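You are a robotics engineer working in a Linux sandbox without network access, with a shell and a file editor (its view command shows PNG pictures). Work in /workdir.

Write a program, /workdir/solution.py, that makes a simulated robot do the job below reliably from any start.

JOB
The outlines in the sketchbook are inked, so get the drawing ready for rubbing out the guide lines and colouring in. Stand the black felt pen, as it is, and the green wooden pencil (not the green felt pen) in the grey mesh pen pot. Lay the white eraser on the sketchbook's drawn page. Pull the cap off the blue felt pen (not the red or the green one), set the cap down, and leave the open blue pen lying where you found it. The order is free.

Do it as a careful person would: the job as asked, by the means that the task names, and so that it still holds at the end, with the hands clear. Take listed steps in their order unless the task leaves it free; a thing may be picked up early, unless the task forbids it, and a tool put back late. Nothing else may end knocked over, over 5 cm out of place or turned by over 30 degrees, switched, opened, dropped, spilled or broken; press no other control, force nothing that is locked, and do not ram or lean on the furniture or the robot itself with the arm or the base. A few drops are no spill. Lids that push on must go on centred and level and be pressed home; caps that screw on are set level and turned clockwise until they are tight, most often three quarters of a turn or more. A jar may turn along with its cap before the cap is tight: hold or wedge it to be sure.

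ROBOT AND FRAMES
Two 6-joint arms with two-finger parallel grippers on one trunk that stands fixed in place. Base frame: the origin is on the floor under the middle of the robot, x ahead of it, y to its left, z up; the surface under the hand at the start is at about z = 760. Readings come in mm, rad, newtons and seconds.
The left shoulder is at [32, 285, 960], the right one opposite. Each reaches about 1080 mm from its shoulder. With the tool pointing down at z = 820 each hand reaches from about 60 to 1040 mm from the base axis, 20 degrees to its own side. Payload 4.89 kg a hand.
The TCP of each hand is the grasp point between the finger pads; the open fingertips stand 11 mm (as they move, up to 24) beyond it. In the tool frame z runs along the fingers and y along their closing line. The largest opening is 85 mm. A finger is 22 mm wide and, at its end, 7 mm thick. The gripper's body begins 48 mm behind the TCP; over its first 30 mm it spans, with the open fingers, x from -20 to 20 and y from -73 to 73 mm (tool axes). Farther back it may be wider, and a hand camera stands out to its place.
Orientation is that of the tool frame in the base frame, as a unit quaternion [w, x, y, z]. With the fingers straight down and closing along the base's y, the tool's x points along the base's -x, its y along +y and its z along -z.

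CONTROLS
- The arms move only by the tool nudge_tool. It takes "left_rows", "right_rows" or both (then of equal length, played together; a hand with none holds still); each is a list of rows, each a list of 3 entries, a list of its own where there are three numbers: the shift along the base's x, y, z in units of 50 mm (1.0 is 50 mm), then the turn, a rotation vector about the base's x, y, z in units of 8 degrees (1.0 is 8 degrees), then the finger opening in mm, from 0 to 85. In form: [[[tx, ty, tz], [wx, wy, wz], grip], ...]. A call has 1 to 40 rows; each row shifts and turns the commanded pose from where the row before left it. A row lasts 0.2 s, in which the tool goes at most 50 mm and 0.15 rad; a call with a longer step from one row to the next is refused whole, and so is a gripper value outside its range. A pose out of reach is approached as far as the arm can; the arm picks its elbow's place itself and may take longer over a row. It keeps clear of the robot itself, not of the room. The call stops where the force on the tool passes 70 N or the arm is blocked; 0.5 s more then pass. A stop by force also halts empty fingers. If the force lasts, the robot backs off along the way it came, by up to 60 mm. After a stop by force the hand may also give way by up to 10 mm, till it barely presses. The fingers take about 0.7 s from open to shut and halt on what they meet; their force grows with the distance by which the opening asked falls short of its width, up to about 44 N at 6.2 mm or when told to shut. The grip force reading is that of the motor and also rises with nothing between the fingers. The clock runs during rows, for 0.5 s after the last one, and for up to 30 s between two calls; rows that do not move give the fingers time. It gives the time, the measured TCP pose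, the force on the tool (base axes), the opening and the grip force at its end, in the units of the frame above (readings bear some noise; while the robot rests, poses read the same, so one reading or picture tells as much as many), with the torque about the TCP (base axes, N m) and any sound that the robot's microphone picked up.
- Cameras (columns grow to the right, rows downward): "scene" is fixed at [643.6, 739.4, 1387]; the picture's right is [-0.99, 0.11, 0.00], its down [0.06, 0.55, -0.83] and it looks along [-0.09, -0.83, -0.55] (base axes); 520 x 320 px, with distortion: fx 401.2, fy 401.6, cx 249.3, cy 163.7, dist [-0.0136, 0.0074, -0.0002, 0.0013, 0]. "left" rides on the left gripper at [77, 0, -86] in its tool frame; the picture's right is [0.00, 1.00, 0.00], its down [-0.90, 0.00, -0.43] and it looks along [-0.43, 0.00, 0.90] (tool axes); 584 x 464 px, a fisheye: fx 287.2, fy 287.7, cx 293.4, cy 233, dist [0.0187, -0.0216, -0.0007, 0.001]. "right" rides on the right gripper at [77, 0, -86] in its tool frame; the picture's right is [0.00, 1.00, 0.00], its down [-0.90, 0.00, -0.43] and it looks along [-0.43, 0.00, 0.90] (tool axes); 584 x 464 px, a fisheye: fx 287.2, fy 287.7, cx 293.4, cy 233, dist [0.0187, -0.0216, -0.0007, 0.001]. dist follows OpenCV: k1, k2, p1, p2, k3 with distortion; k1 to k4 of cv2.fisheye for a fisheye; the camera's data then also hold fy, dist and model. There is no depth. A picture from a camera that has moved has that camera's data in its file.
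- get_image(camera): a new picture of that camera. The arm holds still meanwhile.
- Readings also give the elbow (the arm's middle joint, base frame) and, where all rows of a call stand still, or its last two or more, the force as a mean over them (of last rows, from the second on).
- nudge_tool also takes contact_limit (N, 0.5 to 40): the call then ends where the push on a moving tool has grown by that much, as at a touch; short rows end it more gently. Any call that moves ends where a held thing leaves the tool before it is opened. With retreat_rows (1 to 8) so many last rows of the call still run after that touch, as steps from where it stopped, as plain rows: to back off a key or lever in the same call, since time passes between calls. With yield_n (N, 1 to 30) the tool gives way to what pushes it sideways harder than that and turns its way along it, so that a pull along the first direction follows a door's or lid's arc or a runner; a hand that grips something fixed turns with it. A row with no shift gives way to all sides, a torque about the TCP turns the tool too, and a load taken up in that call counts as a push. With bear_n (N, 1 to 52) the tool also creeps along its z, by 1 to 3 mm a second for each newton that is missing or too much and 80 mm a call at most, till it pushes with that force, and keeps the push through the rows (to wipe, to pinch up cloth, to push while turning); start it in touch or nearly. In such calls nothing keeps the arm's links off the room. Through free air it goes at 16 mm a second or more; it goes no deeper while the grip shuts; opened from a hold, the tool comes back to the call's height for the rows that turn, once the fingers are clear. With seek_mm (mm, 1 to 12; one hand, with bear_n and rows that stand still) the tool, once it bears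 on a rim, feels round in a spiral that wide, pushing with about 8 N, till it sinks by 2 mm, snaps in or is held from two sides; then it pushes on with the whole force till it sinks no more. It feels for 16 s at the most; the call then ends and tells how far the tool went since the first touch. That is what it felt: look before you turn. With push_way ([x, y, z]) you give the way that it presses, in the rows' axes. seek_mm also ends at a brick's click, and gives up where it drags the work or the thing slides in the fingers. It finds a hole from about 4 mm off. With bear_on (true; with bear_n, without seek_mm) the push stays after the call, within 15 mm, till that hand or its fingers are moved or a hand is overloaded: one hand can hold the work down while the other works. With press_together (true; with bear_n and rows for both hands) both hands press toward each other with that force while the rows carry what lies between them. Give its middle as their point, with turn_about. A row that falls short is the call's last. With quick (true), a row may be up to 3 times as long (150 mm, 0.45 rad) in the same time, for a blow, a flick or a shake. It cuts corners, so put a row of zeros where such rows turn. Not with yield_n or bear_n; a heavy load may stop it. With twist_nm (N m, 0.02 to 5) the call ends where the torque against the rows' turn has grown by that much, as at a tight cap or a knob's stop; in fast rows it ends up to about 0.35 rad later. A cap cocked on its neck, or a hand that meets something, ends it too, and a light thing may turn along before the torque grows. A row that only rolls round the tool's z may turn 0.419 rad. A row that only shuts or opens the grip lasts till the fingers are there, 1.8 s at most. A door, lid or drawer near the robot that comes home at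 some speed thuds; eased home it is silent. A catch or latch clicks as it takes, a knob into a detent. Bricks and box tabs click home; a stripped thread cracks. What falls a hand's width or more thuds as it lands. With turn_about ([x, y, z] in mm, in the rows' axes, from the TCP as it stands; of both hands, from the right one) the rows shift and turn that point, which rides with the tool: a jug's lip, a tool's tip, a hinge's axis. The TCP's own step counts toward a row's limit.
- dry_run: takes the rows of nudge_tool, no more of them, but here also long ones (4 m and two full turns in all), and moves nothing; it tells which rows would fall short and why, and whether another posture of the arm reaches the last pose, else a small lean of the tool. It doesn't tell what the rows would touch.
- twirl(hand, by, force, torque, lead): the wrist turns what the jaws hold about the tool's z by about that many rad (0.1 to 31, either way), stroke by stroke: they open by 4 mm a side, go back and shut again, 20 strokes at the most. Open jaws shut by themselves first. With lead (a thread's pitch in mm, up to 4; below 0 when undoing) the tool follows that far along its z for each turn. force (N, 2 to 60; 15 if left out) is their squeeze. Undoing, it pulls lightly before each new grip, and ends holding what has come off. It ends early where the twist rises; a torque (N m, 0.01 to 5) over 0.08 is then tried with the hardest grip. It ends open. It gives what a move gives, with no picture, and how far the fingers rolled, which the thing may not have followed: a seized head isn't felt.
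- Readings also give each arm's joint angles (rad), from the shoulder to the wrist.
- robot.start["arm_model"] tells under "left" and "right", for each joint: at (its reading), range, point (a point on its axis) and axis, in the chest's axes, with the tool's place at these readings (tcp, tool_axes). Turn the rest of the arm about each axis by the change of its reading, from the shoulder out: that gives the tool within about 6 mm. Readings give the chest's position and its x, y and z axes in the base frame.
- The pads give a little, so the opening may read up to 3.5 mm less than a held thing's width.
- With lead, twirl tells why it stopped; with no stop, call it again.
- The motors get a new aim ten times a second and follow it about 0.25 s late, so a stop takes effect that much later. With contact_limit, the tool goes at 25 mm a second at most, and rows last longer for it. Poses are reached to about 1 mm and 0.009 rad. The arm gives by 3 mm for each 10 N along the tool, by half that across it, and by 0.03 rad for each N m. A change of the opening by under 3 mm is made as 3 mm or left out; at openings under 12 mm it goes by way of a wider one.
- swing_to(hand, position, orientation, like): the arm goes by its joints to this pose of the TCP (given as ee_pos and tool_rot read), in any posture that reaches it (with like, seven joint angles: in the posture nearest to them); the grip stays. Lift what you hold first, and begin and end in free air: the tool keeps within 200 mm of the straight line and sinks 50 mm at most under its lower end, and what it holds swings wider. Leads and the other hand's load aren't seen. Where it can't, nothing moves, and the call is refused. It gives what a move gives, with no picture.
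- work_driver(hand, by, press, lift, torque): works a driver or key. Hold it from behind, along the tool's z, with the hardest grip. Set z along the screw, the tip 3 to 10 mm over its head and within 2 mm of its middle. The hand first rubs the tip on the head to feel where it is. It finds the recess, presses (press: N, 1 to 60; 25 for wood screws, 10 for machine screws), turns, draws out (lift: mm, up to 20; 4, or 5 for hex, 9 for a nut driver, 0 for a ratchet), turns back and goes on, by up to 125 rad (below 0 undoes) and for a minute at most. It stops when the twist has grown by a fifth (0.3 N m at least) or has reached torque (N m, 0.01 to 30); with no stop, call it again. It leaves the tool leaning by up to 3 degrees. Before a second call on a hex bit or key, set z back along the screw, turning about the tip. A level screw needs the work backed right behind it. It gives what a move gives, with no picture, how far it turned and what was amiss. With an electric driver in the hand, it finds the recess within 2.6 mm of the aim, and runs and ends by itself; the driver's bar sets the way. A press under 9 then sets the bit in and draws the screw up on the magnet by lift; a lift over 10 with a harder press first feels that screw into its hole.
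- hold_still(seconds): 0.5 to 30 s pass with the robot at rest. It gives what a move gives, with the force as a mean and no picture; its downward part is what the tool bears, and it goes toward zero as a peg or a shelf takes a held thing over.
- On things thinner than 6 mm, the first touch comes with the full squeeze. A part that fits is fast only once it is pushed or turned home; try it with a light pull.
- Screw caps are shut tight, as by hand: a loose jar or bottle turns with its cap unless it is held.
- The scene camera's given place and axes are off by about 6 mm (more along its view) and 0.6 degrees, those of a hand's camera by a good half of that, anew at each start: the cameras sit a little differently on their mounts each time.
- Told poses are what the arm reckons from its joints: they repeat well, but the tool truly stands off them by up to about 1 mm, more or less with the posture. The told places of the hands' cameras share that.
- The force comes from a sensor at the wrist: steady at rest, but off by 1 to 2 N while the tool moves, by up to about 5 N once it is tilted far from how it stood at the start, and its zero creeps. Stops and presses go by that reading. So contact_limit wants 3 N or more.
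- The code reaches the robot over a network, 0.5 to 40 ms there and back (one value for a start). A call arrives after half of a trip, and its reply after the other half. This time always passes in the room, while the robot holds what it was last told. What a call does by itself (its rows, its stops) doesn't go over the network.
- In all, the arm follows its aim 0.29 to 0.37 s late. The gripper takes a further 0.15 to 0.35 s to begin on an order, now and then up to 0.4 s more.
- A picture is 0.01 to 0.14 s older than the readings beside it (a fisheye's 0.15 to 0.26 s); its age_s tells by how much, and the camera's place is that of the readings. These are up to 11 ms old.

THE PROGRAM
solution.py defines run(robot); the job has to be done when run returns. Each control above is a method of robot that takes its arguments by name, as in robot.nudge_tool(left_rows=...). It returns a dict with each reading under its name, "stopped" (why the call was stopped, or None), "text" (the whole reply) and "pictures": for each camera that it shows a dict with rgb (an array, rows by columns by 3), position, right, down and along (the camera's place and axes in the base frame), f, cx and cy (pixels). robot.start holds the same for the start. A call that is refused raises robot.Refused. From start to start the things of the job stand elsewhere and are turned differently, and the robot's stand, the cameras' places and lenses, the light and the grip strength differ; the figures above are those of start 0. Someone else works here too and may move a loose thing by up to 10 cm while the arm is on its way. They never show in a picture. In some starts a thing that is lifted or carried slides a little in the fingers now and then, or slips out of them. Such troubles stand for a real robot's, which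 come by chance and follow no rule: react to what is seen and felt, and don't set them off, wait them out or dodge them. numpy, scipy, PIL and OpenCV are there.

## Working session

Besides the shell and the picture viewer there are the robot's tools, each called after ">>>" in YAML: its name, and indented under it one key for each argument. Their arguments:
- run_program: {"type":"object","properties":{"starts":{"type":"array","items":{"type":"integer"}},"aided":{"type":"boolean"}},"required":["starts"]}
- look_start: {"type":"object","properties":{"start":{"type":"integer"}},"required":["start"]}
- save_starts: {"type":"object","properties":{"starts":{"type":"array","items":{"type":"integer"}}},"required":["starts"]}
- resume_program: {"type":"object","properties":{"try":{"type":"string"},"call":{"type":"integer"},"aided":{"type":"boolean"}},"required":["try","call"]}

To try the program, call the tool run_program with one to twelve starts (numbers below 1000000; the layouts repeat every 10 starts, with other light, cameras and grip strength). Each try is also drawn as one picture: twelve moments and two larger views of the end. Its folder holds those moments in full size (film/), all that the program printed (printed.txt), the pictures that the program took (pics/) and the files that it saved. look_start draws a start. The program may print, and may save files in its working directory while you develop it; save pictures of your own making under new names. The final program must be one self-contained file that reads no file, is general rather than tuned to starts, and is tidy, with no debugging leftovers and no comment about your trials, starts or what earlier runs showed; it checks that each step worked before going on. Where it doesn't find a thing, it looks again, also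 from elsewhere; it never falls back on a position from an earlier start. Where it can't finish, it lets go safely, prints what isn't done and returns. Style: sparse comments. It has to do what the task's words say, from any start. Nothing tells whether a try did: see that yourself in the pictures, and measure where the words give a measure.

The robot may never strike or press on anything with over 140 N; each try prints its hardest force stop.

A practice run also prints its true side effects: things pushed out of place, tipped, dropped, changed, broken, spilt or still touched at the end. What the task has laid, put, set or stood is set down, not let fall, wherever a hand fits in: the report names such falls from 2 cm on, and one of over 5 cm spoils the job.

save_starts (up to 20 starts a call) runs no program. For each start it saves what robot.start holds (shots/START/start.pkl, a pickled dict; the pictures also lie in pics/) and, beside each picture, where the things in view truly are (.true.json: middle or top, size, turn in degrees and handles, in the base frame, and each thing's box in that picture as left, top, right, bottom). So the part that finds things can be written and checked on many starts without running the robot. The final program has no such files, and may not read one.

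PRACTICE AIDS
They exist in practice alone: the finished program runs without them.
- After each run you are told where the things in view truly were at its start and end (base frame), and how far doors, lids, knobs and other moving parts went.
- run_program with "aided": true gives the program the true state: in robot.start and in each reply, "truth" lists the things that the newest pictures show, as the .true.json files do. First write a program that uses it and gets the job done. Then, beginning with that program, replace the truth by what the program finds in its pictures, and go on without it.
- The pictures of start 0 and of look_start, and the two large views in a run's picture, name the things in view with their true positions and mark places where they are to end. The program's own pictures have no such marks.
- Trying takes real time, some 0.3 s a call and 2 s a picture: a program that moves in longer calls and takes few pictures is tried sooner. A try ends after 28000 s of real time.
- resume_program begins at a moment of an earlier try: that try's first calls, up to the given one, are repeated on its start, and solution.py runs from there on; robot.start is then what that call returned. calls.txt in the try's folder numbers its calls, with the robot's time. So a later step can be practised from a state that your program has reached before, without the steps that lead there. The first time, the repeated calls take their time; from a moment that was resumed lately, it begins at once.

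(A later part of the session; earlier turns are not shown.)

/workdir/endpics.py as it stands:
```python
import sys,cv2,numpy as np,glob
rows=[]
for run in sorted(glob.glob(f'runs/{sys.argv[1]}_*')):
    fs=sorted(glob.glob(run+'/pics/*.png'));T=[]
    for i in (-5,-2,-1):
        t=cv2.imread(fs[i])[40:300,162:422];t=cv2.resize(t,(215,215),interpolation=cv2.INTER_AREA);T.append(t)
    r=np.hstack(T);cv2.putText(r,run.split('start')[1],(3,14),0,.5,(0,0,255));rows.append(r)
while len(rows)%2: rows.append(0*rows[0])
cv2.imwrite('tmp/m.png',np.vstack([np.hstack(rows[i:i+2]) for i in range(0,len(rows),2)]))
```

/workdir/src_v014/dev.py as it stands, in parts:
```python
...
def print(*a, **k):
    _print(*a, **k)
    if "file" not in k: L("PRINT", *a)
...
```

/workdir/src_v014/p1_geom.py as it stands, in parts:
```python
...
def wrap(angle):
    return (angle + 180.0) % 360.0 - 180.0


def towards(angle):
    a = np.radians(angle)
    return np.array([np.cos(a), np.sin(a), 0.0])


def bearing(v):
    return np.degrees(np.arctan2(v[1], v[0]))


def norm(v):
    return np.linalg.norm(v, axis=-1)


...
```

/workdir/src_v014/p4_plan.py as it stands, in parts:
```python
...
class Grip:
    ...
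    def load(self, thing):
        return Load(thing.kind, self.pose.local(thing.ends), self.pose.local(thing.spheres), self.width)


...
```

>>> run_program:
  starts: [157840,392711,845502,271933,508124,66915,934476,410587,722358,139069,581141,306697]

```text
start 157840: the program ran to its end; ended at 363 s after 154 calls; force stops 0; side effects: none; picture: runs/017_start157840/film.png
truly, at the start (base frame, mm): felt pen middle [868.0, -109.0, 781.0], turned -137.0 degrees; pen pot top [625.0, 204.0, 764.0], turned 10.0 degrees; drawing pencil middle [555.0, -400.0, 764.0], turned -90.0 degrees; eraser middle [546.0, 220.0, 766.0], turned -78.0 degrees; sketchbook middle [924.0, -126.0, 770.0], turned -111.0 degrees; felt pen middle [621.0, -49.0, 765.0], turned 0.0 degrees; pen pot middle [625.0, 204.0, 809.0], turned 10.0 degrees; pen cap middle [621.0, 19.0, 765.0], turned 0.0 degrees; paint palette middle [863.0, 122.0, 764.0], turned -90.0 degrees; pen cap middle [781.0, -232.0, 765.0], turned -43.0 degrees; paint jar lid middle [838.0, -302.0, 799.0], turned -73.0 degrees; red paint jar middle [838.0, -302.0, 781.0], turned -73.0 degrees; paint jar lid middle [871.0, -320.0, 799.0], turned -113.0 degrees; paint jar lid middle [967.0, 31.0, 799.0], turned -82.0 degrees; violet paint jar middle [871.0, -320.0, 781.0], turned -113.0 degrees; pen cap middle [977.0, 332.0, 765.0], turned 172.0 degrees
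truly, at the end (base frame, mm): felt pen middle [623.0, 218.0, 827.0], turned -49.0 degrees; pen pot top [625.0, 204.0, 764.0], turned 10.0 degrees; drawing pencil middle [637.0, 215.0, 836.0], turned 116.0 degrees; eraser middle [929.0, -120.0, 782.0], turned -172.0 degrees; sketchbook middle [924.0, -126.0, 770.0], turned -111.0 degrees; felt pen middle [621.0, -48.0, 764.0], turned -1.0 degrees; pen pot middle [625.0, 204.0, 809.0], turned 10.0 degrees; water spray trigger middle [740.0, -700.0, 940.0], turned to -0.0 degrees (shut 0.0, open 20.0); water spray middle [735.0, -730.0, 872.0], turned -100.0 degrees; mobile phone middle [830.0, -467.0, 765.0], turned -127.0 degrees
truly, parts that move: lamp head turns from 0 (shut) to 75 (open) degrees: -0 at the start, -0 to -0 on the way, -0 at the end; painted page turns from 0 (shut) to 181 (open) degrees: -0 at the start, -0 to -0 on the way, -0 at the end; second page turns from 0 (shut) to 181 (open) degrees: -0 at the start, -0 to -0 on the way, -0 at the end; third page turns from 0 (shut) to 181 (open) degrees: -0 at the start, -0 to -0 on the way, -0 at the end; water spray trigger turns from 0 (shut) to 20 (open) degrees: -0 at the start, -0 to -0 on the way, -0 at the end
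laying the eraser on the page: the eraser is no longer where it was
laying the eraser on the page: the right hand fell short
laying the eraser on the page: the eraser slipped out of the right hand
Done.

start 392711: the program ran to its end; ended at 272 s after 117 calls; force stops 0; side effects: none; picture: runs/017_start392711/film.png
truly, at the start (base frame, mm): felt pen middle [868.0, -109.0, 781.0], turned -137.0 degrees; pen pot top [664.0, 430.0, 764.0], turned 151.0 degrees; drawing pencil middle [555.0, -400.0, 764.0], turned -90.0 degrees; eraser middle [610.0, 284.0, 766.0], turned -134.0 degrees; sketchbook middle [924.0, -126.0, 770.0], turned -111.0 degrees; felt pen middle [621.0, -49.0, 765.0], turned 0.0 degrees; pen pot middle [664.0, 430.0, 809.0], turned 151.0 degrees; pen cap middle [781.0, -232.0, 765.0], turned -43.0 degrees; paint jar lid middle [838.0, -302.0, 799.0], turned -73.0 degrees; red paint jar middle [838.0, -302.0, 781.0], turned -73.0 degrees; paint jar lid middle [871.0, -320.0, 799.0], turned -113.0 degrees; violet paint jar middle [871.0, -320.0, 781.0], turned -113.0 degrees; pen cap middle [621.0, 19.0, 765.0], turned 0.0 degrees; paint jar lid middle [907.0, -336.0, 766.0], turned -70.0 degrees; lamp head middle [1024.0, -402.0, 1002.0], turned to -0.0 degrees (shut 0.0, open 75.0); mobile phone middle [830.0, -467.0, 765.0], turned -127.0 degrees
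truly, at the end (base frame, mm): felt pen middle [669.0, 436.0, 825.0], turned -22.0 degrees; pen pot top [664.0, 430.0, 764.0], turned 151.0 degrees; drawing pencil middle [689.0, 438.0, 843.0], turned 75.0 degrees; eraser middle [922.0, -116.0, 782.0], turned -172.0 degrees; sketchbook middle [924.0, -126.0, 770.0], turned -111.0 degrees; felt pen middle [625.0, -49.0, 764.0], turned 179.0 degrees; pen pot middle [664.0, 430.0, 809.0], turned 151.0 degrees; water spray trigger middle [740.0, -700.0, 940.0], turned to -0.0 degrees (shut 0.0, open 20.0); water spray middle [735.0, -730.0, 872.0], turned -100.0 degrees; mobile phone middle [830.0, -467.0, 765.0], turned -127.0 degrees
truly, parts that move: lamp head turns from 0 (shut) to 75 (open) degrees: -0 at the start, -0 to -0 on the way, -0 at the end; painted page turns from 0 (shut) to 181 (open) degrees: -0 at the start, -0 to -0 on the way, -0 at the end; second page turns from 0 (shut) to 181 (open) degrees: -0 at the start, -0 to -0 on the way, -0 at the end; third page turns from 0 (shut) to 181 (open) degrees: -0 at the start, -0 to -0 on the way, -0 at the end; water spray trigger turns from 0 (shut) to 20 (open) degrees: -0 at the start, -0 to -0 on the way, -0 at the end
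Done.

start 845502: the program ran to its end; ended at 296 s after 124 calls; force stops 0; side effects: none; picture: runs/017_start845502/film.png
truly, at the start (base frame, mm): felt pen middle [918.0, -59.0, 781.0], turned -137.0 degrees; pen pot top [652.0, 204.0, 764.0], turned -172.0 degrees; drawing pencil middle [605.0, -350.0, 764.0], turned -90.0 degrees; eraser middle [745.0, 145.0, 766.0], turned 175.0 degrees; sketchbook middle [974.0, -76.0, 770.0], turned -111.0 degrees; felt pen middle [671.0, 1.0, 765.0], turned 0.0 degrees; pen pot middle [652.0, 204.0, 809.0], turned -172.0 degrees; paint jar lid middle [888.0, -252.0, 799.0], turned -73.0 degrees; pen cap middle [671.0, 69.0, 765.0], turned 0.0 degrees; water spray trigger middle [790.0, -650.0, 940.0], turned to -0.0 degrees (shut 0.0, open 20.0); paint jar lid middle [921.0, -270.0, 799.0], turned -113.0 degrees; red paint jar middle [888.0, -252.0, 781.0], turned -73.0 degrees; mobile phone middle [880.0, -417.0, 765.0], turned -127.0 degrees; pen cap middle [831.0, -182.0, 765.0], turned -43.0 degrees; violet paint jar middle [921.0, -270.0, 781.0], turned -113.0 degrees; lamp head middle [1074.0, -352.0, 1002.0], turned to -0.0 degrees (shut 0.0, open 75.0)
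truly, at the end (base frame, mm): felt pen middle [660.0, 222.0, 831.0], turned 1.0 degrees; pen pot top [652.0, 204.0, 764.0], turned -172.0 degrees; drawing pencil middle [669.0, 214.0, 837.0], turned 104.0 degrees; eraser middle [973.0, -70.0, 782.0], turned 108.0 degrees; sketchbook middle [974.0, -76.0, 770.0], turned -111.0 degrees; felt pen middle [678.0, 2.0, 764.0], turned 178.0 degrees; water spray trigger middle [790.0, -650.0, 940.0], turned to -0.0 degrees (shut 0.0, open 20.0); pen pot middle [652.0, 204.0, 809.0], turned -172.0 degrees; water spray middle [785.0, -680.0, 872.0], turned -100.0 degrees
truly, parts that move: water spray trigger turns from 0 (shut) to 20 (open) degrees: -0 at the start, -0 to -0 on the way, -0 at the end; lamp head turns from 0 (shut) to 75 (open) degrees: -0 at the start, -0 to -0 on the way, -0 at the end; painted page turns from 0 (shut) to 181 (open) degrees: -0 at the start, -0 to -0 on the way, -0 at the end; third page turns from 0 (shut) to 181 (open) degrees: -0 at the start, -0 to -0 on the way, -0 at the end; second page turns from 0 (shut) to 181 (open) degrees: -0 at the start, -0 to -0 on the way, -0 at the end
Done.

start 271933: the program ran to its end; ended at 279 s after 117 calls; force stops 0; side effects: none; picture: runs/017_start271933/film.png
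truly, at the start (base frame, mm): felt pen middle [918.0, -59.0, 781.0], turned -137.0 degrees; pen pot top [848.0, 423.0, 764.0], turned -161.0 degrees; drawing pencil middle [605.0, -350.0, 764.0], turned -90.0 degrees; eraser middle [799.0, -72.0, 766.0], turned -95.0 degrees; sketchbook middle [974.0, -76.0, 770.0], turned -111.0 degrees; felt pen middle [671.0, 1.0, 765.0], turned 0.0 degrees; pen cap middle [831.0, -182.0, 765.0], turned -43.0 degrees; paint jar lid middle [888.0, -252.0, 799.0], turned -73.0 degrees; pen cap middle [671.0, 69.0, 765.0], turned 0.0 degrees; red paint jar middle [888.0, -252.0, 781.0], turned -73.0 degrees; paint jar lid middle [921.0, -270.0, 799.0], turned -113.0 degrees; mobile phone middle [880.0, -417.0, 765.0], turned -127.0 degrees; violet paint jar middle [921.0, -270.0, 781.0], turned -113.0 degrees; water spray trigger middle [790.0, -650.0, 940.0], turned to -0.0 degrees (shut 0.0, open 20.0); paint jar lid middle [957.0, -286.0, 766.0], turned -70.0 degrees
truly, at the end (base frame, mm): felt pen middle [864.0, 430.0, 830.0], turned -10.0 degrees; pen pot top [848.0, 423.0, 764.0], turned -161.0 degrees; drawing pencil middle [851.0, 438.0, 835.0], turned -161.0 degrees; eraser middle [973.0, -72.0, 782.0], turned 49.0 degrees; sketchbook middle [974.0, -76.0, 770.0], turned -111.0 degrees; felt pen middle [674.0, 2.0, 764.0], turned 179.0 degrees; water spray middle [785.0, -680.0, 872.0], turned -100.0 degrees; pen pot middle [848.0, 423.0, 809.0], turned -161.0 degrees
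truly, parts that move: water spray trigger turns from 0 (shut) to 20 (open) degrees: -0 at the start, -0 to -0 on the way, -0 at the end; lamp head turns from 0 (shut) to 75 (open) degrees: -0 at the start, -0 to -0 on the way, -0 at the end; painted page turns from 0 (shut) to 181 (open) degrees: -0 at the start, -0 to -0 on the way, -0 at the end; second page turns from 0 (shut) to 181 (open) degrees: -0 at the start, -0 to -0 on the way, -0 at the end; third page turns from 0 (shut) to 181 (open) degrees: -0 at the start, -0 to -0 on the way, -0 at the end
Done.

start 508124: the program ran to its end; ended at 333 s after 140 calls; force stops 0; side effects: none; picture: runs/017_start508124/film.png
truly, at the start (base frame, mm): felt pen middle [918.0, -9.0, 781.0], turned -137.0 degrees; pen pot top [619.0, 275.0, 764.0], turned -84.0 degrees; drawing pencil middle [605.0, -300.0, 764.0], turned -90.0 degrees; eraser middle [763.0, 264.0, 766.0], turned -81.0 degrees; sketchbook middle [974.0, -26.0, 770.0], turned -111.0 degrees; felt pen middle [671.0, 51.0, 765.0], turned 0.0 degrees; pen pot middle [619.0, 275.0, 809.0], turned -84.0 degrees; pen cap middle [671.0, 119.0, 765.0], turned 0.0 degrees; pen cap middle [831.0, -132.0, 765.0], turned -43.0 degrees
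truly, at the end (base frame, mm): felt pen middle [624.0, 283.0, 825.0], turned -64.0 degrees; pen pot top [619.0, 275.0, 764.0], turned -84.0 degrees; drawing pencil middle [638.0, 276.0, 837.0], turned 74.0 degrees; eraser middle [973.0, -23.0, 782.0], turned -72.0 degrees; sketchbook middle [974.0, -26.0, 770.0], turned -111.0 degrees; felt pen middle [674.0, 52.0, 764.0], turned 178.0 degrees; pen pot middle [619.0, 275.0, 809.0], turned -84.0 degrees; water spray middle [785.0, -630.0, 872.0], turned -100.0 degrees
truly, parts that move: water spray trigger turns from 0 (shut) to 20 (open) degrees: -0 at the start, -0 to -0 on the way, -0 at the end; painted page turns from 0 (shut) to 181 (open) degrees: -0 at the start, -0 to -0 on the way, -0 at the end; second page turns from 0 (shut) to 181 (open) degrees: -0 at the start, -0 to -0 on the way, -0 at the end; third page turns from 0 (shut) to 181 (open) degrees: -0 at the start, -0 to -0 on the way, -0 at the end
laying the eraser on the page: the eraser slipped out of the left hand
Done.

start 66915: the program ran to its end; ended at 339 s after 138 calls; force stops 0; side effects: none; picture: runs/017_start66915/film.png
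truly, at the start (base frame, mm): felt pen middle [918.0, -9.0, 781.0], turned -137.0 degrees; pen pot top [818.0, 474.0, 764.0], turned 62.0 degrees; drawing pencil middle [605.0, -300.0, 764.0], turned -90.0 degrees; eraser middle [671.0, 195.0, 766.0], turned 37.0 degrees; sketchbook middle [974.0, -26.0, 770.0], turned -111.0 degrees; felt pen middle [671.0, 51.0, 765.0], turned 0.0 degrees; pen cap middle [671.0, 119.0, 765.0], turned 0.0 degrees; pen pot middle [818.0, 474.0, 809.0], turned 62.0 degrees; paint palette middle [913.0, 222.0, 764.0], turned -90.0 degrees; pen cap middle [831.0, -132.0, 765.0], turned -43.0 degrees; paint jar lid middle [888.0, -202.0, 799.0], turned -73.0 degrees; paint jar lid middle [1017.0, 131.0, 799.0], turned -82.0 degrees
truly, at the end (base frame, mm): felt pen middle [826.0, 474.0, 825.0], turned 17.0 degrees; pen pot top [818.0, 474.0, 764.0], turned 62.0 degrees; drawing pencil middle [836.0, 485.0, 838.0], turned 28.0 degrees; eraser middle [976.0, -15.0, 782.0], turned 29.0 degrees; sketchbook middle [974.0, -26.0, 770.0], turned -111.0 degrees; felt pen middle [672.0, 52.0, 765.0], turned 179.0 degrees; water spray trigger middle [790.0, -600.0, 940.0], turned to -0.0 degrees (shut 0.0, open 20.0); water spray middle [785.0, -630.0, 872.0], turned -100.0 degrees; pen pot middle [818.0, 474.0, 809.0], turned 62.0 degrees
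truly, parts that move: water spray trigger turns from 0 (shut) to 20 (open) degrees: -0 at the start, -0 to -0 on the way, -0 at the end; painted page turns from 0 (shut) to 181 (open) degrees: -0 at the start, -0 to -0 on the way, -0 at the end; second page turns from 0 (shut) to 181 (open) degrees: -0 at the start, -0 to -0 on the way, -0 at the end; third page turns from 0 (shut) to 181 (open) degrees: -0 at the start, -0 to -0 on the way, -0 at the end
Done.

start 934476: the program ran to its end; ended at 279 s after 117 calls; force stops 0; side effects: none; picture: runs/017_start934476/film.png
truly, at the start (base frame, mm): felt pen middle [868.0, -59.0, 781.0], turned -137.0 degrees; pen pot top [617.0, 471.0, 764.0], turned -17.0 degrees; drawing pencil middle [555.0, -350.0, 764.0], turned -90.0 degrees; eraser middle [561.0, 215.0, 766.0], turned 163.0 degrees; sketchbook middle [924.0, -76.0, 770.0], turned -111.0 degrees; felt pen middle [621.0, 1.0, 765.0], turned 0.0 degrees; pen cap middle [781.0, -182.0, 765.0], turned -43.0 degrees; paint jar lid middle [838.0, -252.0, 799.0], turned -73.0 degrees; red paint jar middle [838.0, -252.0, 781.0], turned -73.0 degrees; pen cap middle [621.0, 69.0, 765.0], turned 0.0 degrees; pen pot middle [617.0, 471.0, 809.0], turned -17.0 degrees; paint jar lid middle [871.0, -270.0, 799.0], turned -113.0 degrees; violet paint jar middle [871.0, -270.0, 781.0], turned -113.0 degrees; paint palette middle [863.0, 172.0, 764.0], turned -90.0 degrees; painted page middle [922.0, -68.0, 776.0], turned to -0.0 degrees (shut 0.0, open 181.0); second page middle [922.0, -68.0, 776.0], turned to -0.0 degrees (shut 0.0, open 181.0)
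truly, at the end (base frame, mm): felt pen middle [638.0, 474.0, 831.0], turned 9.0 degrees; pen pot top [617.0, 471.0, 764.0], turned -17.0 degrees; drawing pencil middle [638.0, 489.0, 845.0], turned 6.0 degrees; eraser middle [915.0, -73.0, 782.0], turned -172.0 degrees; sketchbook middle [924.0, -76.0, 770.0], turned -111.0 degrees; felt pen middle [626.0, 1.0, 764.0], turned 178.0 degrees; pen pot middle [617.0, 471.0, 809.0], turned -17.0 degrees; water spray middle [735.0, -680.0, 872.0], turned -100.0 degrees; mobile phone middle [830.0, -417.0, 765.0], turned -127.0 degrees
truly, parts that move: painted page turns from 0 (shut) to 181 (open) degrees: -0 at the start, -0 to -0 on the way, -0 at the end; second page turns from 0 (shut) to 181 (open) degrees: -0 at the start, -0 to -0 on the way, -0 at the end; water spray trigger turns from 0 (shut) to 20 (open) degrees: -0 at the start, -0 to -0 on the way, -0 at the end; third page turns from 0 (shut) to 181 (open) degrees: -0 at the start, -0 to -0 on the way, -0 at the end
Done.

start 410587: the program ran to its end; ended at 346 s after 143 calls; force stops 0; side effects: none; picture: runs/017_start410587/film.png
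truly, at the start (base frame, mm): felt pen middle [968.0, -9.0, 781.0], turned -137.0 degrees; pen pot top [730.0, 505.0, 764.0], turned 140.0 degrees; drawing pencil middle [655.0, -300.0, 764.0], turned -90.0 degrees; eraser middle [780.0, -40.0, 766.0], turned 71.0 degrees; sketchbook middle [1024.0, -26.0, 770.0], turned -111.0 degrees; felt pen middle [721.0, 51.0, 765.0], turned 0.0 degrees; pen pot middle [730.0, 505.0, 809.0], turned 140.0 degrees; pen cap middle [721.0, 119.0, 765.0], turned 0.0 degrees; pen cap middle [881.0, -132.0, 765.0], turned -43.0 degrees; paint jar lid middle [938.0, -202.0, 799.0], turned -73.0 degrees; red paint jar middle [938.0, -202.0, 781.0], turned -73.0 degrees; paint jar lid middle [971.0, -220.0, 799.0], turned -113.0 degrees; mobile phone middle [930.0, -367.0, 765.0], turned -127.0 degrees; violet paint jar middle [971.0, -220.0, 781.0], turned -113.0 degrees; water spray trigger middle [840.0, -600.0, 940.0], turned to -0.0 degrees (shut 0.0, open 20.0); paint palette middle [963.0, 222.0, 764.0], turned -90.0 degrees
truly, at the end (base frame, mm): felt pen middle [750.0, 511.0, 832.0], turned 27.0 degrees; pen pot top [730.0, 505.0, 764.0], turned 140.0 degrees; drawing pencil middle [748.0, 520.0, 846.0], turned 29.0 degrees; eraser middle [1002.0, -35.0, 782.0], turned 10.0 degrees; sketchbook middle [1024.0, -26.0, 770.0], turned -111.0 degrees; felt pen middle [728.0, 52.0, 764.0], turned 178.0 degrees; pen pot middle [730.0, 505.0, 809.0], turned 140.0 degrees; water spray trigger middle [840.0, -600.0, 940.0], turned to -0.0 degrees (shut 0.0, open 20.0); water spray middle [835.0, -630.0, 872.0], turned -100.0 degrees
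truly, parts that move: water spray trigger turns from 0 (shut) to 20 (open) degrees: -0 at the start, -0 to -0 on the way, -0 at the end; painted page turns from 0 (shut) to 181 (open) degrees: -0 at the start, -0 to -0 on the way, -0 at the end; second page turns from 0 (shut) to 181 (open) degrees: -0 at the start, -0 to -0 on the way, -0 at the end; third page turns from 0 (shut) to 181 (open) degrees: -0 at the start, -0 to -0 on the way, -0 at the end
laying the eraser on the page: the eraser is no longer where it was
Done.

start 722358: the program ran to its end; ended at 282 s after 117 calls; force stops 0; side effects: none; picture: runs/017_start722358/film.png
truly, at the start (base frame, mm): felt pen middle [918.0, -59.0, 781.0], turned -137.0 degrees; pen pot top [661.0, 543.0, 764.0], turned -11.0 degrees; drawing pencil middle [605.0, -350.0, 764.0], turned -90.0 degrees; eraser middle [596.0, 99.0, 766.0], turned -39.0 degrees; sketchbook middle [974.0, -76.0, 770.0], turned -111.0 degrees; felt pen middle [671.0, 1.0, 765.0], turned 0.0 degrees; pen cap middle [671.0, 69.0, 765.0], turned 0.0 degrees; pen cap middle [831.0, -182.0, 765.0], turned -43.0 degrees; paint jar lid middle [888.0, -252.0, 799.0], turned -73.0 degrees; red paint jar middle [888.0, -252.0, 781.0], turned -73.0 degrees; paint jar lid middle [921.0, -270.0, 799.0], turned -113.0 degrees; violet paint jar middle [921.0, -270.0, 781.0], turned -113.0 degrees; pen pot middle [661.0, 543.0, 809.0], turned -11.0 degrees; paint palette middle [913.0, 172.0, 764.0], turned -90.0 degrees; mobile phone middle [880.0, -417.0, 765.0], turned -127.0 degrees; paint jar lid middle [957.0, -286.0, 766.0], turned -70.0 degrees
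truly, at the end (base frame, mm): felt pen middle [681.0, 549.0, 831.0], turned 4.0 degrees; pen pot top [661.0, 543.0, 764.0], turned -11.0 degrees; drawing pencil middle [675.0, 564.0, 841.0], turned -59.0 degrees; eraser middle [964.0, -70.0, 782.0], turned 29.0 degrees; sketchbook middle [974.0, -76.0, 770.0], turned -111.0 degrees; felt pen middle [669.0, 2.0, 764.0], turned 179.0 degrees; pen pot middle [661.0, 543.0, 809.0], turned -11.0 degrees; water spray middle [785.0, -680.0, 872.0], turned -100.0 degrees
truly, parts that move: water spray trigger turns from 0 (shut) to 20 (open) degrees: -0 at the start, -0 to -0 on the way, -0 at the end; painted page turns from 0 (shut) to 181 (open) degrees: -0 at the start, -0 to -0 on the way, -0 at the end; second page turns from 0 (shut) to 181 (open) degrees: -0 at the start, -0 to -0 on the way, -0 at the end; third page turns from 0 (shut) to 181 (open) degrees: -0 at the start, -0 to -0 on the way, -0 at the end
Done.

start 139069: the program ran to its end; ended at 265 s after 116 calls; force stops 0; side effects: none; picture: runs/017_start139069/film.png
truly, at the start (base frame, mm): felt pen middle [918.0, -109.0, 781.0], turned -137.0 degrees; pen pot top [718.0, 476.0, 764.0], turned 104.0 degrees; drawing pencil middle [605.0, -400.0, 764.0], turned -90.0 degrees; eraser middle [750.0, -139.0, 766.0], turned -26.0 degrees; sketchbook middle [974.0, -126.0, 770.0], turned -111.0 degrees; felt pen middle [671.0, -49.0, 765.0], turned 0.0 degrees; pen cap middle [671.0, 19.0, 765.0], turned 0.0 degrees; paint jar lid middle [888.0, -302.0, 799.0], turned -73.0 degrees; pen cap middle [831.0, -232.0, 765.0], turned -43.0 degrees; red paint jar middle [888.0, -302.0, 781.0], turned -73.0 degrees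; paint jar lid middle [921.0, -320.0, 799.0], turned -113.0 degrees; mobile phone middle [880.0, -467.0, 765.0], turned -127.0 degrees; violet paint jar middle [921.0, -320.0, 781.0], turned -113.0 degrees; pen pot middle [718.0, 476.0, 809.0], turned 104.0 degrees; water spray trigger middle [790.0, -700.0, 940.0], turned to -0.0 degrees (shut 0.0, open 20.0); paint palette middle [913.0, 122.0, 764.0], turned -90.0 degrees
truly, at the end (base frame, mm): felt pen middle [721.0, 485.0, 826.0], turned -12.0 degrees; pen pot top [718.0, 476.0, 764.0], turned 104.0 degrees; drawing pencil middle [736.0, 482.0, 837.0], turned 68.0 degrees; eraser middle [973.0, -114.0, 782.0], turned 8.0 degrees; sketchbook middle [974.0, -126.0, 770.0], turned -111.0 degrees; felt pen middle [671.0, -49.0, 765.0], turned 178.0 degrees; pen pot middle [718.0, 476.0, 809.0], turned 104.0 degrees; water spray trigger middle [790.0, -700.0, 940.0], turned to -0.0 degrees (shut 0.0, open 20.0)
truly, parts that move: water spray trigger turns from 0 (shut) to 20 (open) degrees: -0 at the start, -0 to -0 on the way, -0 at the end; painted page turns from 0 (shut) to 181 (open) degrees: -0 at the start, -0 to -0 on the way, -0 at the end; third page turns from 0 (shut) to 181 (open) degrees: -0 at the start, -0 to -0 on the way, -0 at the end; second page turns from 0 (shut) to 181 (open) degrees: -0 at the start, -0 to -0 on the way, -0 at the end
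Done.

start 581141: the program ran to its end; ended at 293 s after 127 calls; force stops 0; side effects: none; picture: runs/017_start581141/film.png
truly, at the start (base frame, mm): felt pen middle [868.0, -109.0, 781.0], turned -137.0 degrees; pen pot top [664.0, 430.0, 764.0], turned 151.0 degrees; drawing pencil middle [555.0, -400.0, 764.0], turned -90.0 degrees; eraser middle [610.0, 284.0, 766.0], turned -134.0 degrees; sketchbook middle [924.0, -126.0, 770.0], turned -111.0 degrees; felt pen middle [621.0, -49.0, 765.0], turned 0.0 degrees; pen pot middle [664.0, 430.0, 809.0], turned 151.0 degrees; pen cap middle [781.0, -232.0, 765.0], turned -43.0 degrees; pen cap middle [621.0, 19.0, 765.0], turned 0.0 degrees; paint jar lid middle [838.0, -302.0, 799.0], turned -73.0 degrees; red paint jar middle [838.0, -302.0, 781.0], turned -73.0 degrees; paint jar lid middle [871.0, -320.0, 799.0], turned -113.0 degrees; paint palette middle [863.0, 122.0, 764.0], turned -90.0 degrees; violet paint jar middle [871.0, -320.0, 781.0], turned -113.0 degrees; paint jar lid middle [907.0, -336.0, 766.0], turned -70.0 degrees; painted page middle [922.0, -118.0, 776.0], turned to -0.0 degrees (shut 0.0, open 181.0)
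truly, at the end (base frame, mm): felt pen middle [672.0, 431.0, 825.0], turned -14.0 degrees; pen pot top [664.0, 430.0, 764.0], turned 151.0 degrees; drawing pencil middle [681.0, 423.0, 837.0], turned 39.0 degrees; eraser middle [926.0, -117.0, 782.0], turned -172.0 degrees; sketchbook middle [924.0, -126.0, 770.0], turned -111.0 degrees; felt pen middle [627.0, -49.0, 764.0], turned 178.0 degrees; pen pot middle [664.0, 430.0, 809.0], turned 151.0 degrees; water spray trigger middle [740.0, -700.0, 940.0], turned to -0.0 degrees (shut 0.0, open 20.0); water spray middle [735.0, -730.0, 872.0], turned -100.0 degrees; mobile phone middle [830.0, -467.0, 765.0], turned -127.0 degrees
truly, parts that move: painted page turns from 0 (shut) to 181 (open) degrees: -0 at the start, -0 to -0 on the way, -0 at the end; lamp head turns from 0 (shut) to 75 (open) degrees: -0 at the start, -0 to -0 on the way, -0 at the end; second page turns from 0 (shut) to 181 (open) degrees: -0 at the start, -0 to -0 on the way, -0 at the end; third page turns from 0 (shut) to 181 (open) degrees: -0 at the start, -0 to -0 on the way, -0 at the end; water spray trigger turns from 0 (shut) to 20 (open) degrees: -0 at the start, -0 to -0 on the way, -0 at the end
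laying the eraser on the page: the eraser is no longer where it was
Done.

start 306697: the program ran to its end; ended at 316 s after 132 calls; force stops 0; side effects: none; picture: runs/017_start306697/film.png
truly, at the start (base frame, mm): felt pen middle [968.0, -9.0, 781.0], turned -137.0 degrees; pen pot top [730.0, 505.0, 764.0], turned 140.0 degrees; drawing pencil middle [655.0, -300.0, 764.0], turned -90.0 degrees; eraser middle [780.0, -40.0, 766.0], turned 71.0 degrees; sketchbook middle [1024.0, -26.0, 770.0], turned -111.0 degrees; felt pen middle [721.0, 51.0, 765.0], turned 0.0 degrees; pen cap middle [721.0, 119.0, 765.0], turned 0.0 degrees; water spray trigger middle [840.0, -600.0, 940.0], turned to -0.0 degrees (shut 0.0, open 20.0); mobile phone middle [930.0, -367.0, 765.0], turned -127.0 degrees; paint jar lid middle [938.0, -202.0, 799.0], turned -73.0 degrees; pen pot middle [730.0, 505.0, 809.0], turned 140.0 degrees; red paint jar middle [938.0, -202.0, 781.0], turned -73.0 degrees; paint jar lid middle [971.0, -220.0, 799.0], turned -113.0 degrees; water spray middle [835.0, -630.0, 872.0], turned -100.0 degrees; pen cap middle [881.0, -132.0, 765.0], turned -43.0 degrees; violet paint jar middle [971.0, -220.0, 781.0], turned -113.0 degrees
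truly, at the end (base frame, mm): felt pen middle [739.0, 505.0, 825.0], turned 16.0 degrees; pen pot top [730.0, 505.0, 764.0], turned 140.0 degrees; drawing pencil middle [742.0, 521.0, 838.0], turned -25.0 degrees; eraser middle [1017.0, -15.0, 782.0], turned 29.0 degrees; sketchbook middle [1024.0, -26.0, 770.0], turned -111.0 degrees; felt pen middle [723.0, 51.0, 765.0], turned 178.0 degrees; pen pot middle [730.0, 505.0, 809.0], turned 140.0 degrees; water spray trigger middle [840.0, -600.0, 940.0], turned to -0.0 degrees (shut 0.0, open 20.0); water spray middle [835.0, -630.0, 872.0], turned -100.0 degrees
truly, parts that move: water spray trigger turns from 0 (shut) to 20 (open) degrees: -0 at the start, -0 to -0 on the way, -0 at the end; painted page turns from 0 (shut) to 181 (open) degrees: -0 at the start, -0 to -0 on the way, -0 at the end; second page turns from 0 (shut) to 181 (open) degrees: -0 at the start, -0 to -0 on the way, -0 at the end; third page turns from 0 (shut) to 181 (open) degrees: -0 at the start, -0 to -0 on the way, -0 at the end
Done.
```

```bash
cd /workdir; python3 endpics.py 017; sed -n 84,130p runs/017_start157840/calls.txt | cut -c1-200; sed -n 100,260p src/p3_motion.py
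```

```text
84 208.0 s nudge_tool
85 208.0 s get_image
86 210.2 s nudge_tool
87 212.7 s nudge_tool
88 217.2 s nudge_tool
89 217.2 s get_image
90 220.6 s nudge_tool
91 222.1 s nudge_tool
92 223.8 s nudge_tool
93 225.9 s nudge_tool
94 230.0 s nudge_tool
95 230.0 s get_image
96 233.1 s nudge_tool
97 233.1 s get_image
98 235.2 s nudge_tool
99 235.3 s get_image
100 238.1 s nudge_tool
101 240.6 s nudge_tool
102 244.9 s nudge_tool
103 244.9 s get_image
104 248.4 s nudge_tool
105 249.9 s nudge_tool
106 251.8 s nudge_tool
107 259.2 s nudge_tool
108 260.6 s nudge_tool
109 262.3 s nudge_tool
110 264.6 s nudge_tool
111 266.6 s nudge_tool
112 266.6 s get_image
113 268.7 s nudge_tool
114 268.7 s get_image
115 272.8 s nudge_tool
116 272.8 s get_image
117 276.6 s nudge_tool
118 276.6 s get_image
119 279.6 s nudge_tool
120 281.9 s nudge_tool
121 281.9 s get_image
122 285.6 s nudge_tool
123 287.1 s nudge_tool
124 289.2 s nudge_tool
125 291.1 s nudge_tool
126 295.6 s nudge_tool
127 300.2 s nudge_tool
128 302.5 s nudge_tool
129 304.4 s nudge_tool
130 305.7 s nudge_tool
            self.sync(hand)

    def width(self, hand):
        return self.reading[hand + "_grip_width"]

    def sync(self, hand):
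        at = np.array(self.reading[hand + "_ee_pos"], float)
        axes = Rotation.from_quat(np.roll(self.reading[hand + "_tool_rot"], -1)).as_matrix()
        heading = bearing(axes[:, 1]) - 90
        self.aim[hand] = at, axes
        self.pose[hand] = Pose(at, heading, np.degrees(np.arctan2(axes[:, 2] @ towards(heading), -axes[2, 2])))

    def body(self, hand, pose, opening, load=None, slack=10.0):
        """Hand, load and forearm as spheres, or None where the pose is out of reach."""
        links = self.arms[hand].links(pose, slack)
        if links is None:
            return None
        shape = hand_shape(round(load.width) if load else opening)
        return joined([pose.world(joined([shape, load.spheres]) if load else shape), links])

    def occupied(self, hand):
        body = self.body(hand, self.pose[hand], self.opening[hand], self.load[hand], -20)
        return self.pose[hand].world(hand_shape(85)) if body is None else body

    def view(self, hand):
        picture = self.robot.get_image(camera=hand)["pictures"][hand]
        return View(picture, joined([self.pose[hand].world(hand_shape(round(max(self.width(hand), 0)))),
                                     self.occupied(other(hand))]))

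    def row(self, hand, pose):
        at, axes = self.aim[hand]
        turn = Rotation.from_matrix(pose.axes @ axes.T).as_rotvec(degrees=True)
        self.aim[hand], self.pose[hand] = (pose.at, pose.axes), pose
        return [((pose.at - at) / 50).tolist(), (turn / 8).tolist(), float(self.opening[hand])]

    def play(self, hand, path, **options):
        """Runs through the poses, one a row, and tells why the arm stopped early, if it did."""
        for first in range(0, len(path), 40):
            rows = [self.row(hand, pose) for pose in path[first:first + 40]]
            try:
                self.reading = self.robot.nudge_tool(**{hand + "_rows": rows}, **options)
            except self.robot.Refused as refusal:
                self.sync(hand)
                raise Trouble(f"a move was refused: {refusal}")
            if self.reading["stopped"]:
                self.sync(hand)
                break
        self.check_loads()
        return self.reading["stopped"]

    def check_loads(self):
        for hand, load in self.load.items():
            if load and self.width(hand) < load.width / 2:
                self.load[hand] = None
                self.desk.things[load.kind] = self.desk.settled(load.lying(self.pose[hand]))
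                raise Trouble(f"the {load.kind} slipped out of the {hand} hand")

    def numbers(self, hand, pose):
        return np.array([*pose.at, self.arms[hand].unwrapped(pose), pose.lean])

    def paced(self, hand, keys, step, ease=3):
        """Poses for the rows of a path through the keys, with a soft start and end."""
        keys = np.array([self.numbers(hand, pose) for pose in [self.pose[hand], *keys]])
        change = np.diff(keys, axis=0)
        rows = np.maximum(norm(change[:, :3]) / step, norm(change[:, 3:]) / min(7.5, 2 + step / 5)) + 1e-6
        count = int(np.ceil(rows.sum())) + ease - 1
        speed = np.minimum(np.minimum(np.arange(1, count + 1), np.arange(count, 0, -1)), ease)
        times = np.cumsum(speed) / speed.sum() * rows.sum()
        path = np.array([np.interp(times, np.cumsum([0, *rows]), column) for column in keys.T]).T
        return [Pose(p[:3], p[3], p[4]) for p in path]

    def move(self, hand, *keys, step=15.0):
        stopped = self.play(hand, self.paced(hand, keys, step) + [keys[-1]])
        if stopped:
            raise Trouble(f"the {hand} hand was stopped: {stopped}")

    def feel(self, hand, *keys, step=2.5):
        """Creeps on until the hand touches something, and tells whether it did."""
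        return bool(self.play(hand, self.paced(hand, keys, step, 1), contact_limit=3))

    def grip(self, hand, opening):
        if opening != self.opening[hand]:
            self.opening[hand] = opening
            self.play(hand, [self.pose[hand]] * 3)

    def travel(self, hand, goal):
        route = self.route(hand, goal)
        if route is None and not self.load[other(hand)]:
            self.park(other(hand))
            route = self.route(hand, goal)
        if route is None:
            raise Trouble(f"the {hand} hand finds no way")
        self.move(hand, *route, goal, step=25.0 if self.load[hand] else 42.0)
        self.sync(hand)
        if norm(self.pose[hand].at - goal.at) > 4 or abs(wrap(self.pose[hand].heading - goal.heading)) > 3:
            raise Trouble(f"the {hand} hand fell short")

    def rest(self, hand):
        return Pose(np.array([480.0, 450.0 if hand == "left" else -450.0, TABLE + 280]), 0.0)

    def park(self, hand):
        route = self.route(hand, self.rest(hand))
        if route is None:
            raise Trouble(f"the {hand} hand can't get out of the way")
        if norm(self.pose[hand].at - self.rest(hand).at) > 20:
            self.move(hand, *route, self.rest(hand), step=42.0)
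            self.sync(hand)

    def route(self, hand, goal):
        """Key poses of the best way to the goal: low where the hand carries something."""
        start, end = self.numbers(hand, self.pose[hand]), self.numbers(hand, goal)
        aside = towards(bearing(end - start) + 90)
        inward = towards(bearing(self.arms[hand].base - (start + end)[:3] / 2))
        best, least = None, np.inf
        for bend in [0 * aside] + [size * way for size in (70, 140, 240) for way in (-aside, aside, inward)]:
            length = 2 * np.hypot(norm(end[:2] - start[:2]) / 2, norm(bend))
            if length >= least:
                break
            s = np.linspace(0, 1, int(max(length / 25, norm(end[3:] - start[3:]) / 8)) + 2)
            line = start + np.outer(s, end - start)
            line[:, :3] += np.outer(np.sin(np.pi * s), bend)
            if self.load[hand]:
                line[:, 4] = start[4] + (end[4] - start[4]) * s ** 3
                line[:, 2] = min(start[2], end[2])
            else:
                line[:, 2] += np.sin(np.pi * s) * np.clip(TABLE + 150 - line[:, 2], 0, length / 3)
            poses = self.cleared(hand, line, start[2], end[2])
            if poses:
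                heights = np.array([pose.at[2] for pose in poses])
                cost = length + (heights - line[:, 2]).mean() * (length / 15 if self.load[hand] else 1)
                if cost < least:
                    best, least = poses, cost
        return best

    def cleared(self, hand, line, first, last):
        """The line of poses, lifted wherever something is in the way; None if that doesn't help."""
        tall, rival = self.desk.tall(), self.occupied(other(hand))

        def margins(numbers, z):
            pose = Pose(np.array([*numbers[:2], z]), *numbers[3:])
            body = self.body(hand, pose, self.opening[hand], self.load[hand], 3)
            if body is None:
                return np.full(3, -np.inf)
            return np.array([gap(body, tall) - 15, gap(body, rival) - 20, self.desk.headroom(body)])

        # Close to either end, the way may be as tight as that end is.
        share = np.clip(1 - norm(line[:, None, :2] - line[[0, -1], :2]) / 60, 0, 1)
        tight = np.clip([margins(line[0], first), margins(line[-1], last)], -30, 0) - 1
        tight[:, 2] = 0
        allowed = np.minimum(share[:, :1] * tight[0], share[:, 1:] * tight[1])
        heights = []
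        for numbers, limit in zip(line, allowed):
            z = next((z for z in np.arange(numbers[2], TABLE + 400, 8) if (margins(numbers, z) >= limit).all()), None)
            if z is None:
                return None
            heights.append(z)
        heights[0], heights[-1] = max(heights[0], first), max(heights[-1], last)
        apart = np.maximum(abs(np.subtract.outer(*[np.arange(len(line))] * 2)) - 1, 0)
        heights = (np.array(heights) - 22 * apart).max(1)
        if all((margins(numbers, z) >= limit).all() for numbers, z, limit in zip(line, heights, allowed)):
            return [Pose(np.array([*numbers[:2], z]), *numbers[3:]) for numbers, z in zip(line, heights)]
```

View /workdir/tmp/m.png

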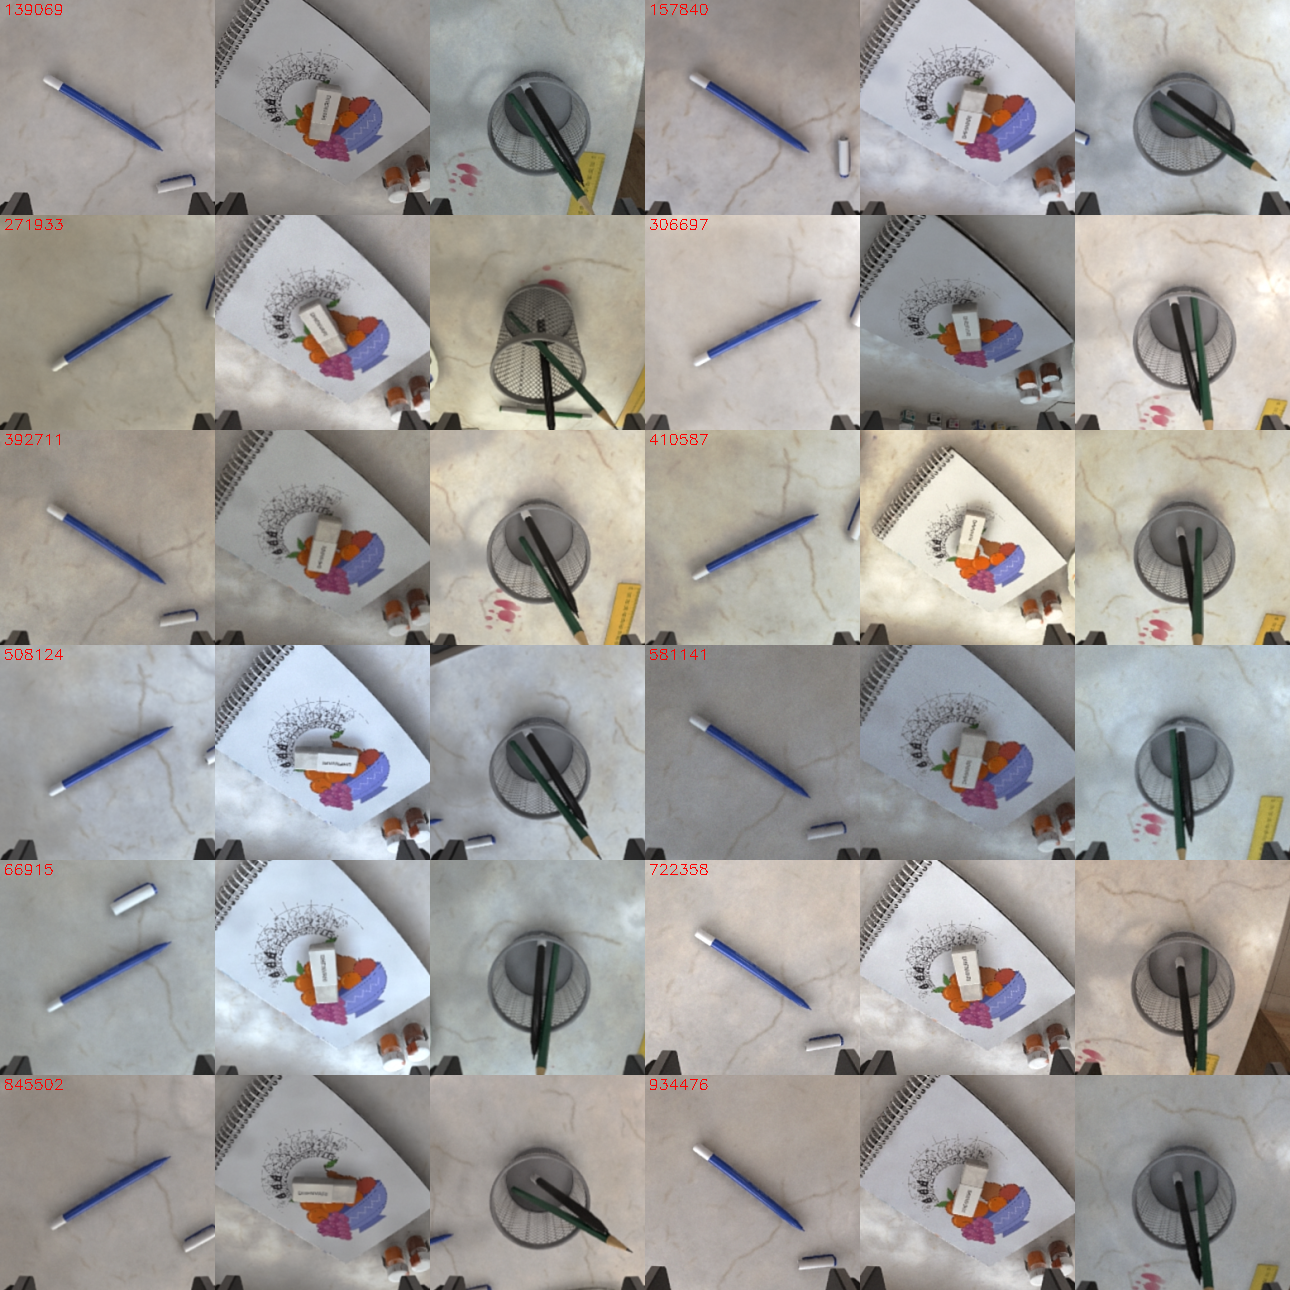

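```bash
cd /workdir && export PYTHONPATH=$PYTHONPATH:/workdir && cat > poses.py <<'EOF'
from margins import *
for f in sorted(glob.glob(f'runs/{sys.argv[1]}/pics/*.png')):
    n=int(f.split('/')[-1][:3])
    if int(sys.argv[2])<=n<=int(sys.argv[3]):
        j=json.load(open(f[:-3]+'json'));ax=np.array([j['right'],j['down'],j['along']]);z=0.9*ax[2]-0.43*ax[1];z/=norm(z);x=np.cross(ax[0],z);at=np.array(j['position'])-77*x+86*z
        h=bearing(ax[0])-90;print(f.split('/')[-1],at.round(),'heading',round(wrap(h)),'lean',round(np.degrees(np.arctan2(z@towards(h),-z[2]))))
EOF
python3 poses.py 017_start157840 70 115; sed -n 72,104p runs/017_start157840/calls.txt | tr '\n' ';'; echo; python3 poses.py 017_start66915 60 140; sed -n 1,60p src/p3_motion.py
```

```text
074_right.png [637. 210. 994.] heading 30 lean 38
077_right.png [627. 204. 886.] heading 30 lean 38
083_left.png [636. 195. 950.] heading -21 lean 0
085_right.png [ 870. -138.  962.] heading 19 lean 20
088_left.png [556. 208. 907.] heading -23 lean 0
093_right.png [536. 245. 817.] heading 102 lean -15
095_right.png [ 882. -135.  962.] heading 19 lean 20
097_left.png [556. 211. 907.] heading -22 lean 0
100_left.png [542. 277. 906.] heading -17 lean 0
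106_right.png [ 882. -135.  961.] heading 19 lean 20
108_left.png [542. 277. 907.] heading -16 lean 0
113_right.png [521. 308. 813.] heading 101 lean 0
72 182.2 s get_image;73 186.6 s nudge_tool;74 186.6 s get_image;75 189.7 s nudge_tool;76 189.7 s get_image;77 191.9 s nudge_tool;78 191.9 s get_image;79 194.8 s nudge_tool;80 197.3 s nudge_tool;81 201.0 s nudge_tool;82 205.1 s nudge_tool;83 205.1 s get_image;84 208.0 s nudge_tool;85 208.0 s get_image;86 210.2 s nudge_tool;87 212.7 s nudge_tool;88 217.2 s nudge_tool;89 217.2 s get_image;90 220.6 s nudge_tool;91 222.1 s nudge_tool;92 223.8 s nudge_tool;93 225.9 s nudge_tool;94 230.0 s nudge_tool;95 230.0 s get_image;96 233.1 s nudge_tool;97 233.1 s get_image;98 235.2 s nudge_tool;99 235.3 s get_image;100 238.1 s nudge_tool;101 240.6 s nudge_tool;102 244.9 s nudge_tool;103 244.9 s get_image;104 248.4 s nudge_tool;
065_left.png [918.  -7. 833.] heading -48 lean 15
077_left.png [835. 478. 950.] heading 4 lean 0
079_right.png [ 634. -143.  906.] heading 26 lean 0
083_right.png [ 587. -116.  818.] heading -48 lean 15
099_left.png [835. 480. 994.] heading 15 lean 38
101_left.png [822. 477. 882.] heading 15 lean 38
106_left.png [835. 478. 951.] heading 4 lean 0
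108_right.png [927. -37. 962.] heading 24 lean 20
110_left.png [686. 190. 907.] heading -20 lean 0
115_right.png [671. 196. 817.] heading 37 lean 25
126_right.png [931. -35. 962.] heading 24 lean 20
128_right.png [946. -27. 920.] heading 24 lean 20
130_left.png [835. 477. 950.] heading 4 lean 0
133_right.png [ 621. -298.  906.] heading 12 lean 0
136_right.png [ 654. -302.  819.] heading 0 lean -25
# ---------------------------------------------------------------- the desk, as far as it is known

CELL = 4
CARRY = TABLE + 34.0  # clears all that lies flat
CLUTTER = TABLE + 55.0  # taken as the height of whatever else stands about


class Desk:
    def __init__(self):
        self.things, self.standing = {}, {}
        self.cells = np.dstack(np.meshgrid(np.arange(*DESK[:2], CELL), np.arange(*DESK[2:], CELL), indexing="ij"))
        self.votes = np.zeros(self.cells.shape[:2])
        self.explained = np.zeros(self.cells.shape[:2], bool)
        self.chart()

    def chart(self, view=None):
        if view:
            self.votes += bare_votes(view, CELL)
        clutter = cv2.morphologyEx(((self.votes <= 0) & ~self.explained).astype(np.uint8),
                                   cv2.MORPH_OPEN, np.ones((3, 3)))
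        self.space = CELL * distance_to(clutter > 0)
        self.bulky = cv2.morphologyEx(clutter, cv2.MORPH_OPEN, cv2.getStructuringElement(cv2.MORPH_ELLIPSE, (15, 15)))

    def forget(self, kind):
        for form in forms(kind):
            self.things.pop(form, None)

    def note(self, thing):
        if thing.kind == POT and self.standing:
            self.standing = {kind: ends + thing.at - self.things[POT].at for kind, ends in self.standing.items()}
        self.forget(thing.kind)
        self.things[thing.kind] = thing
        for x, y, _, radius in thing.spheres:
            self.explained |= norm(self.cells - (x, y)) < radius + (30 if thing.kind == POT else 20)
        self.chart()

    def index(self, points):
        return tuple(np.clip((points[:, :2] - DESK[::2]) / CELL, 0, np.subtract(self.votes.shape, 1)).astype(int).T)

    def room(self, points):
        """The level distance from unknown things."""
        return self.space[self.index(points)]

    def vacant(self, points):
        """Whether nothing large is known to stand at each point."""
        free = self.bulky[self.index(points)] == 0
        return free & (norm(points - self.things[POT].at[:2]) > POT_RADIUS) if POT in self.things else free

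    def on_page(self, points, margin=0.0):
        book = self.things.get(BOOK)
        return book is not None and (abs(book.offset(points)) < PAGE_HALF - margin).all()

    def ground(self, point):
        return PAGE if self.on_page(point) else TABLE

    def settled(self, thing):
        """The thing as it would lie if it were let go."""
        return replace(thing, at=np.array([*thing.at[:2], self.ground(thing.at) + half_height(thing.kind)]))

    def tall(self):
```

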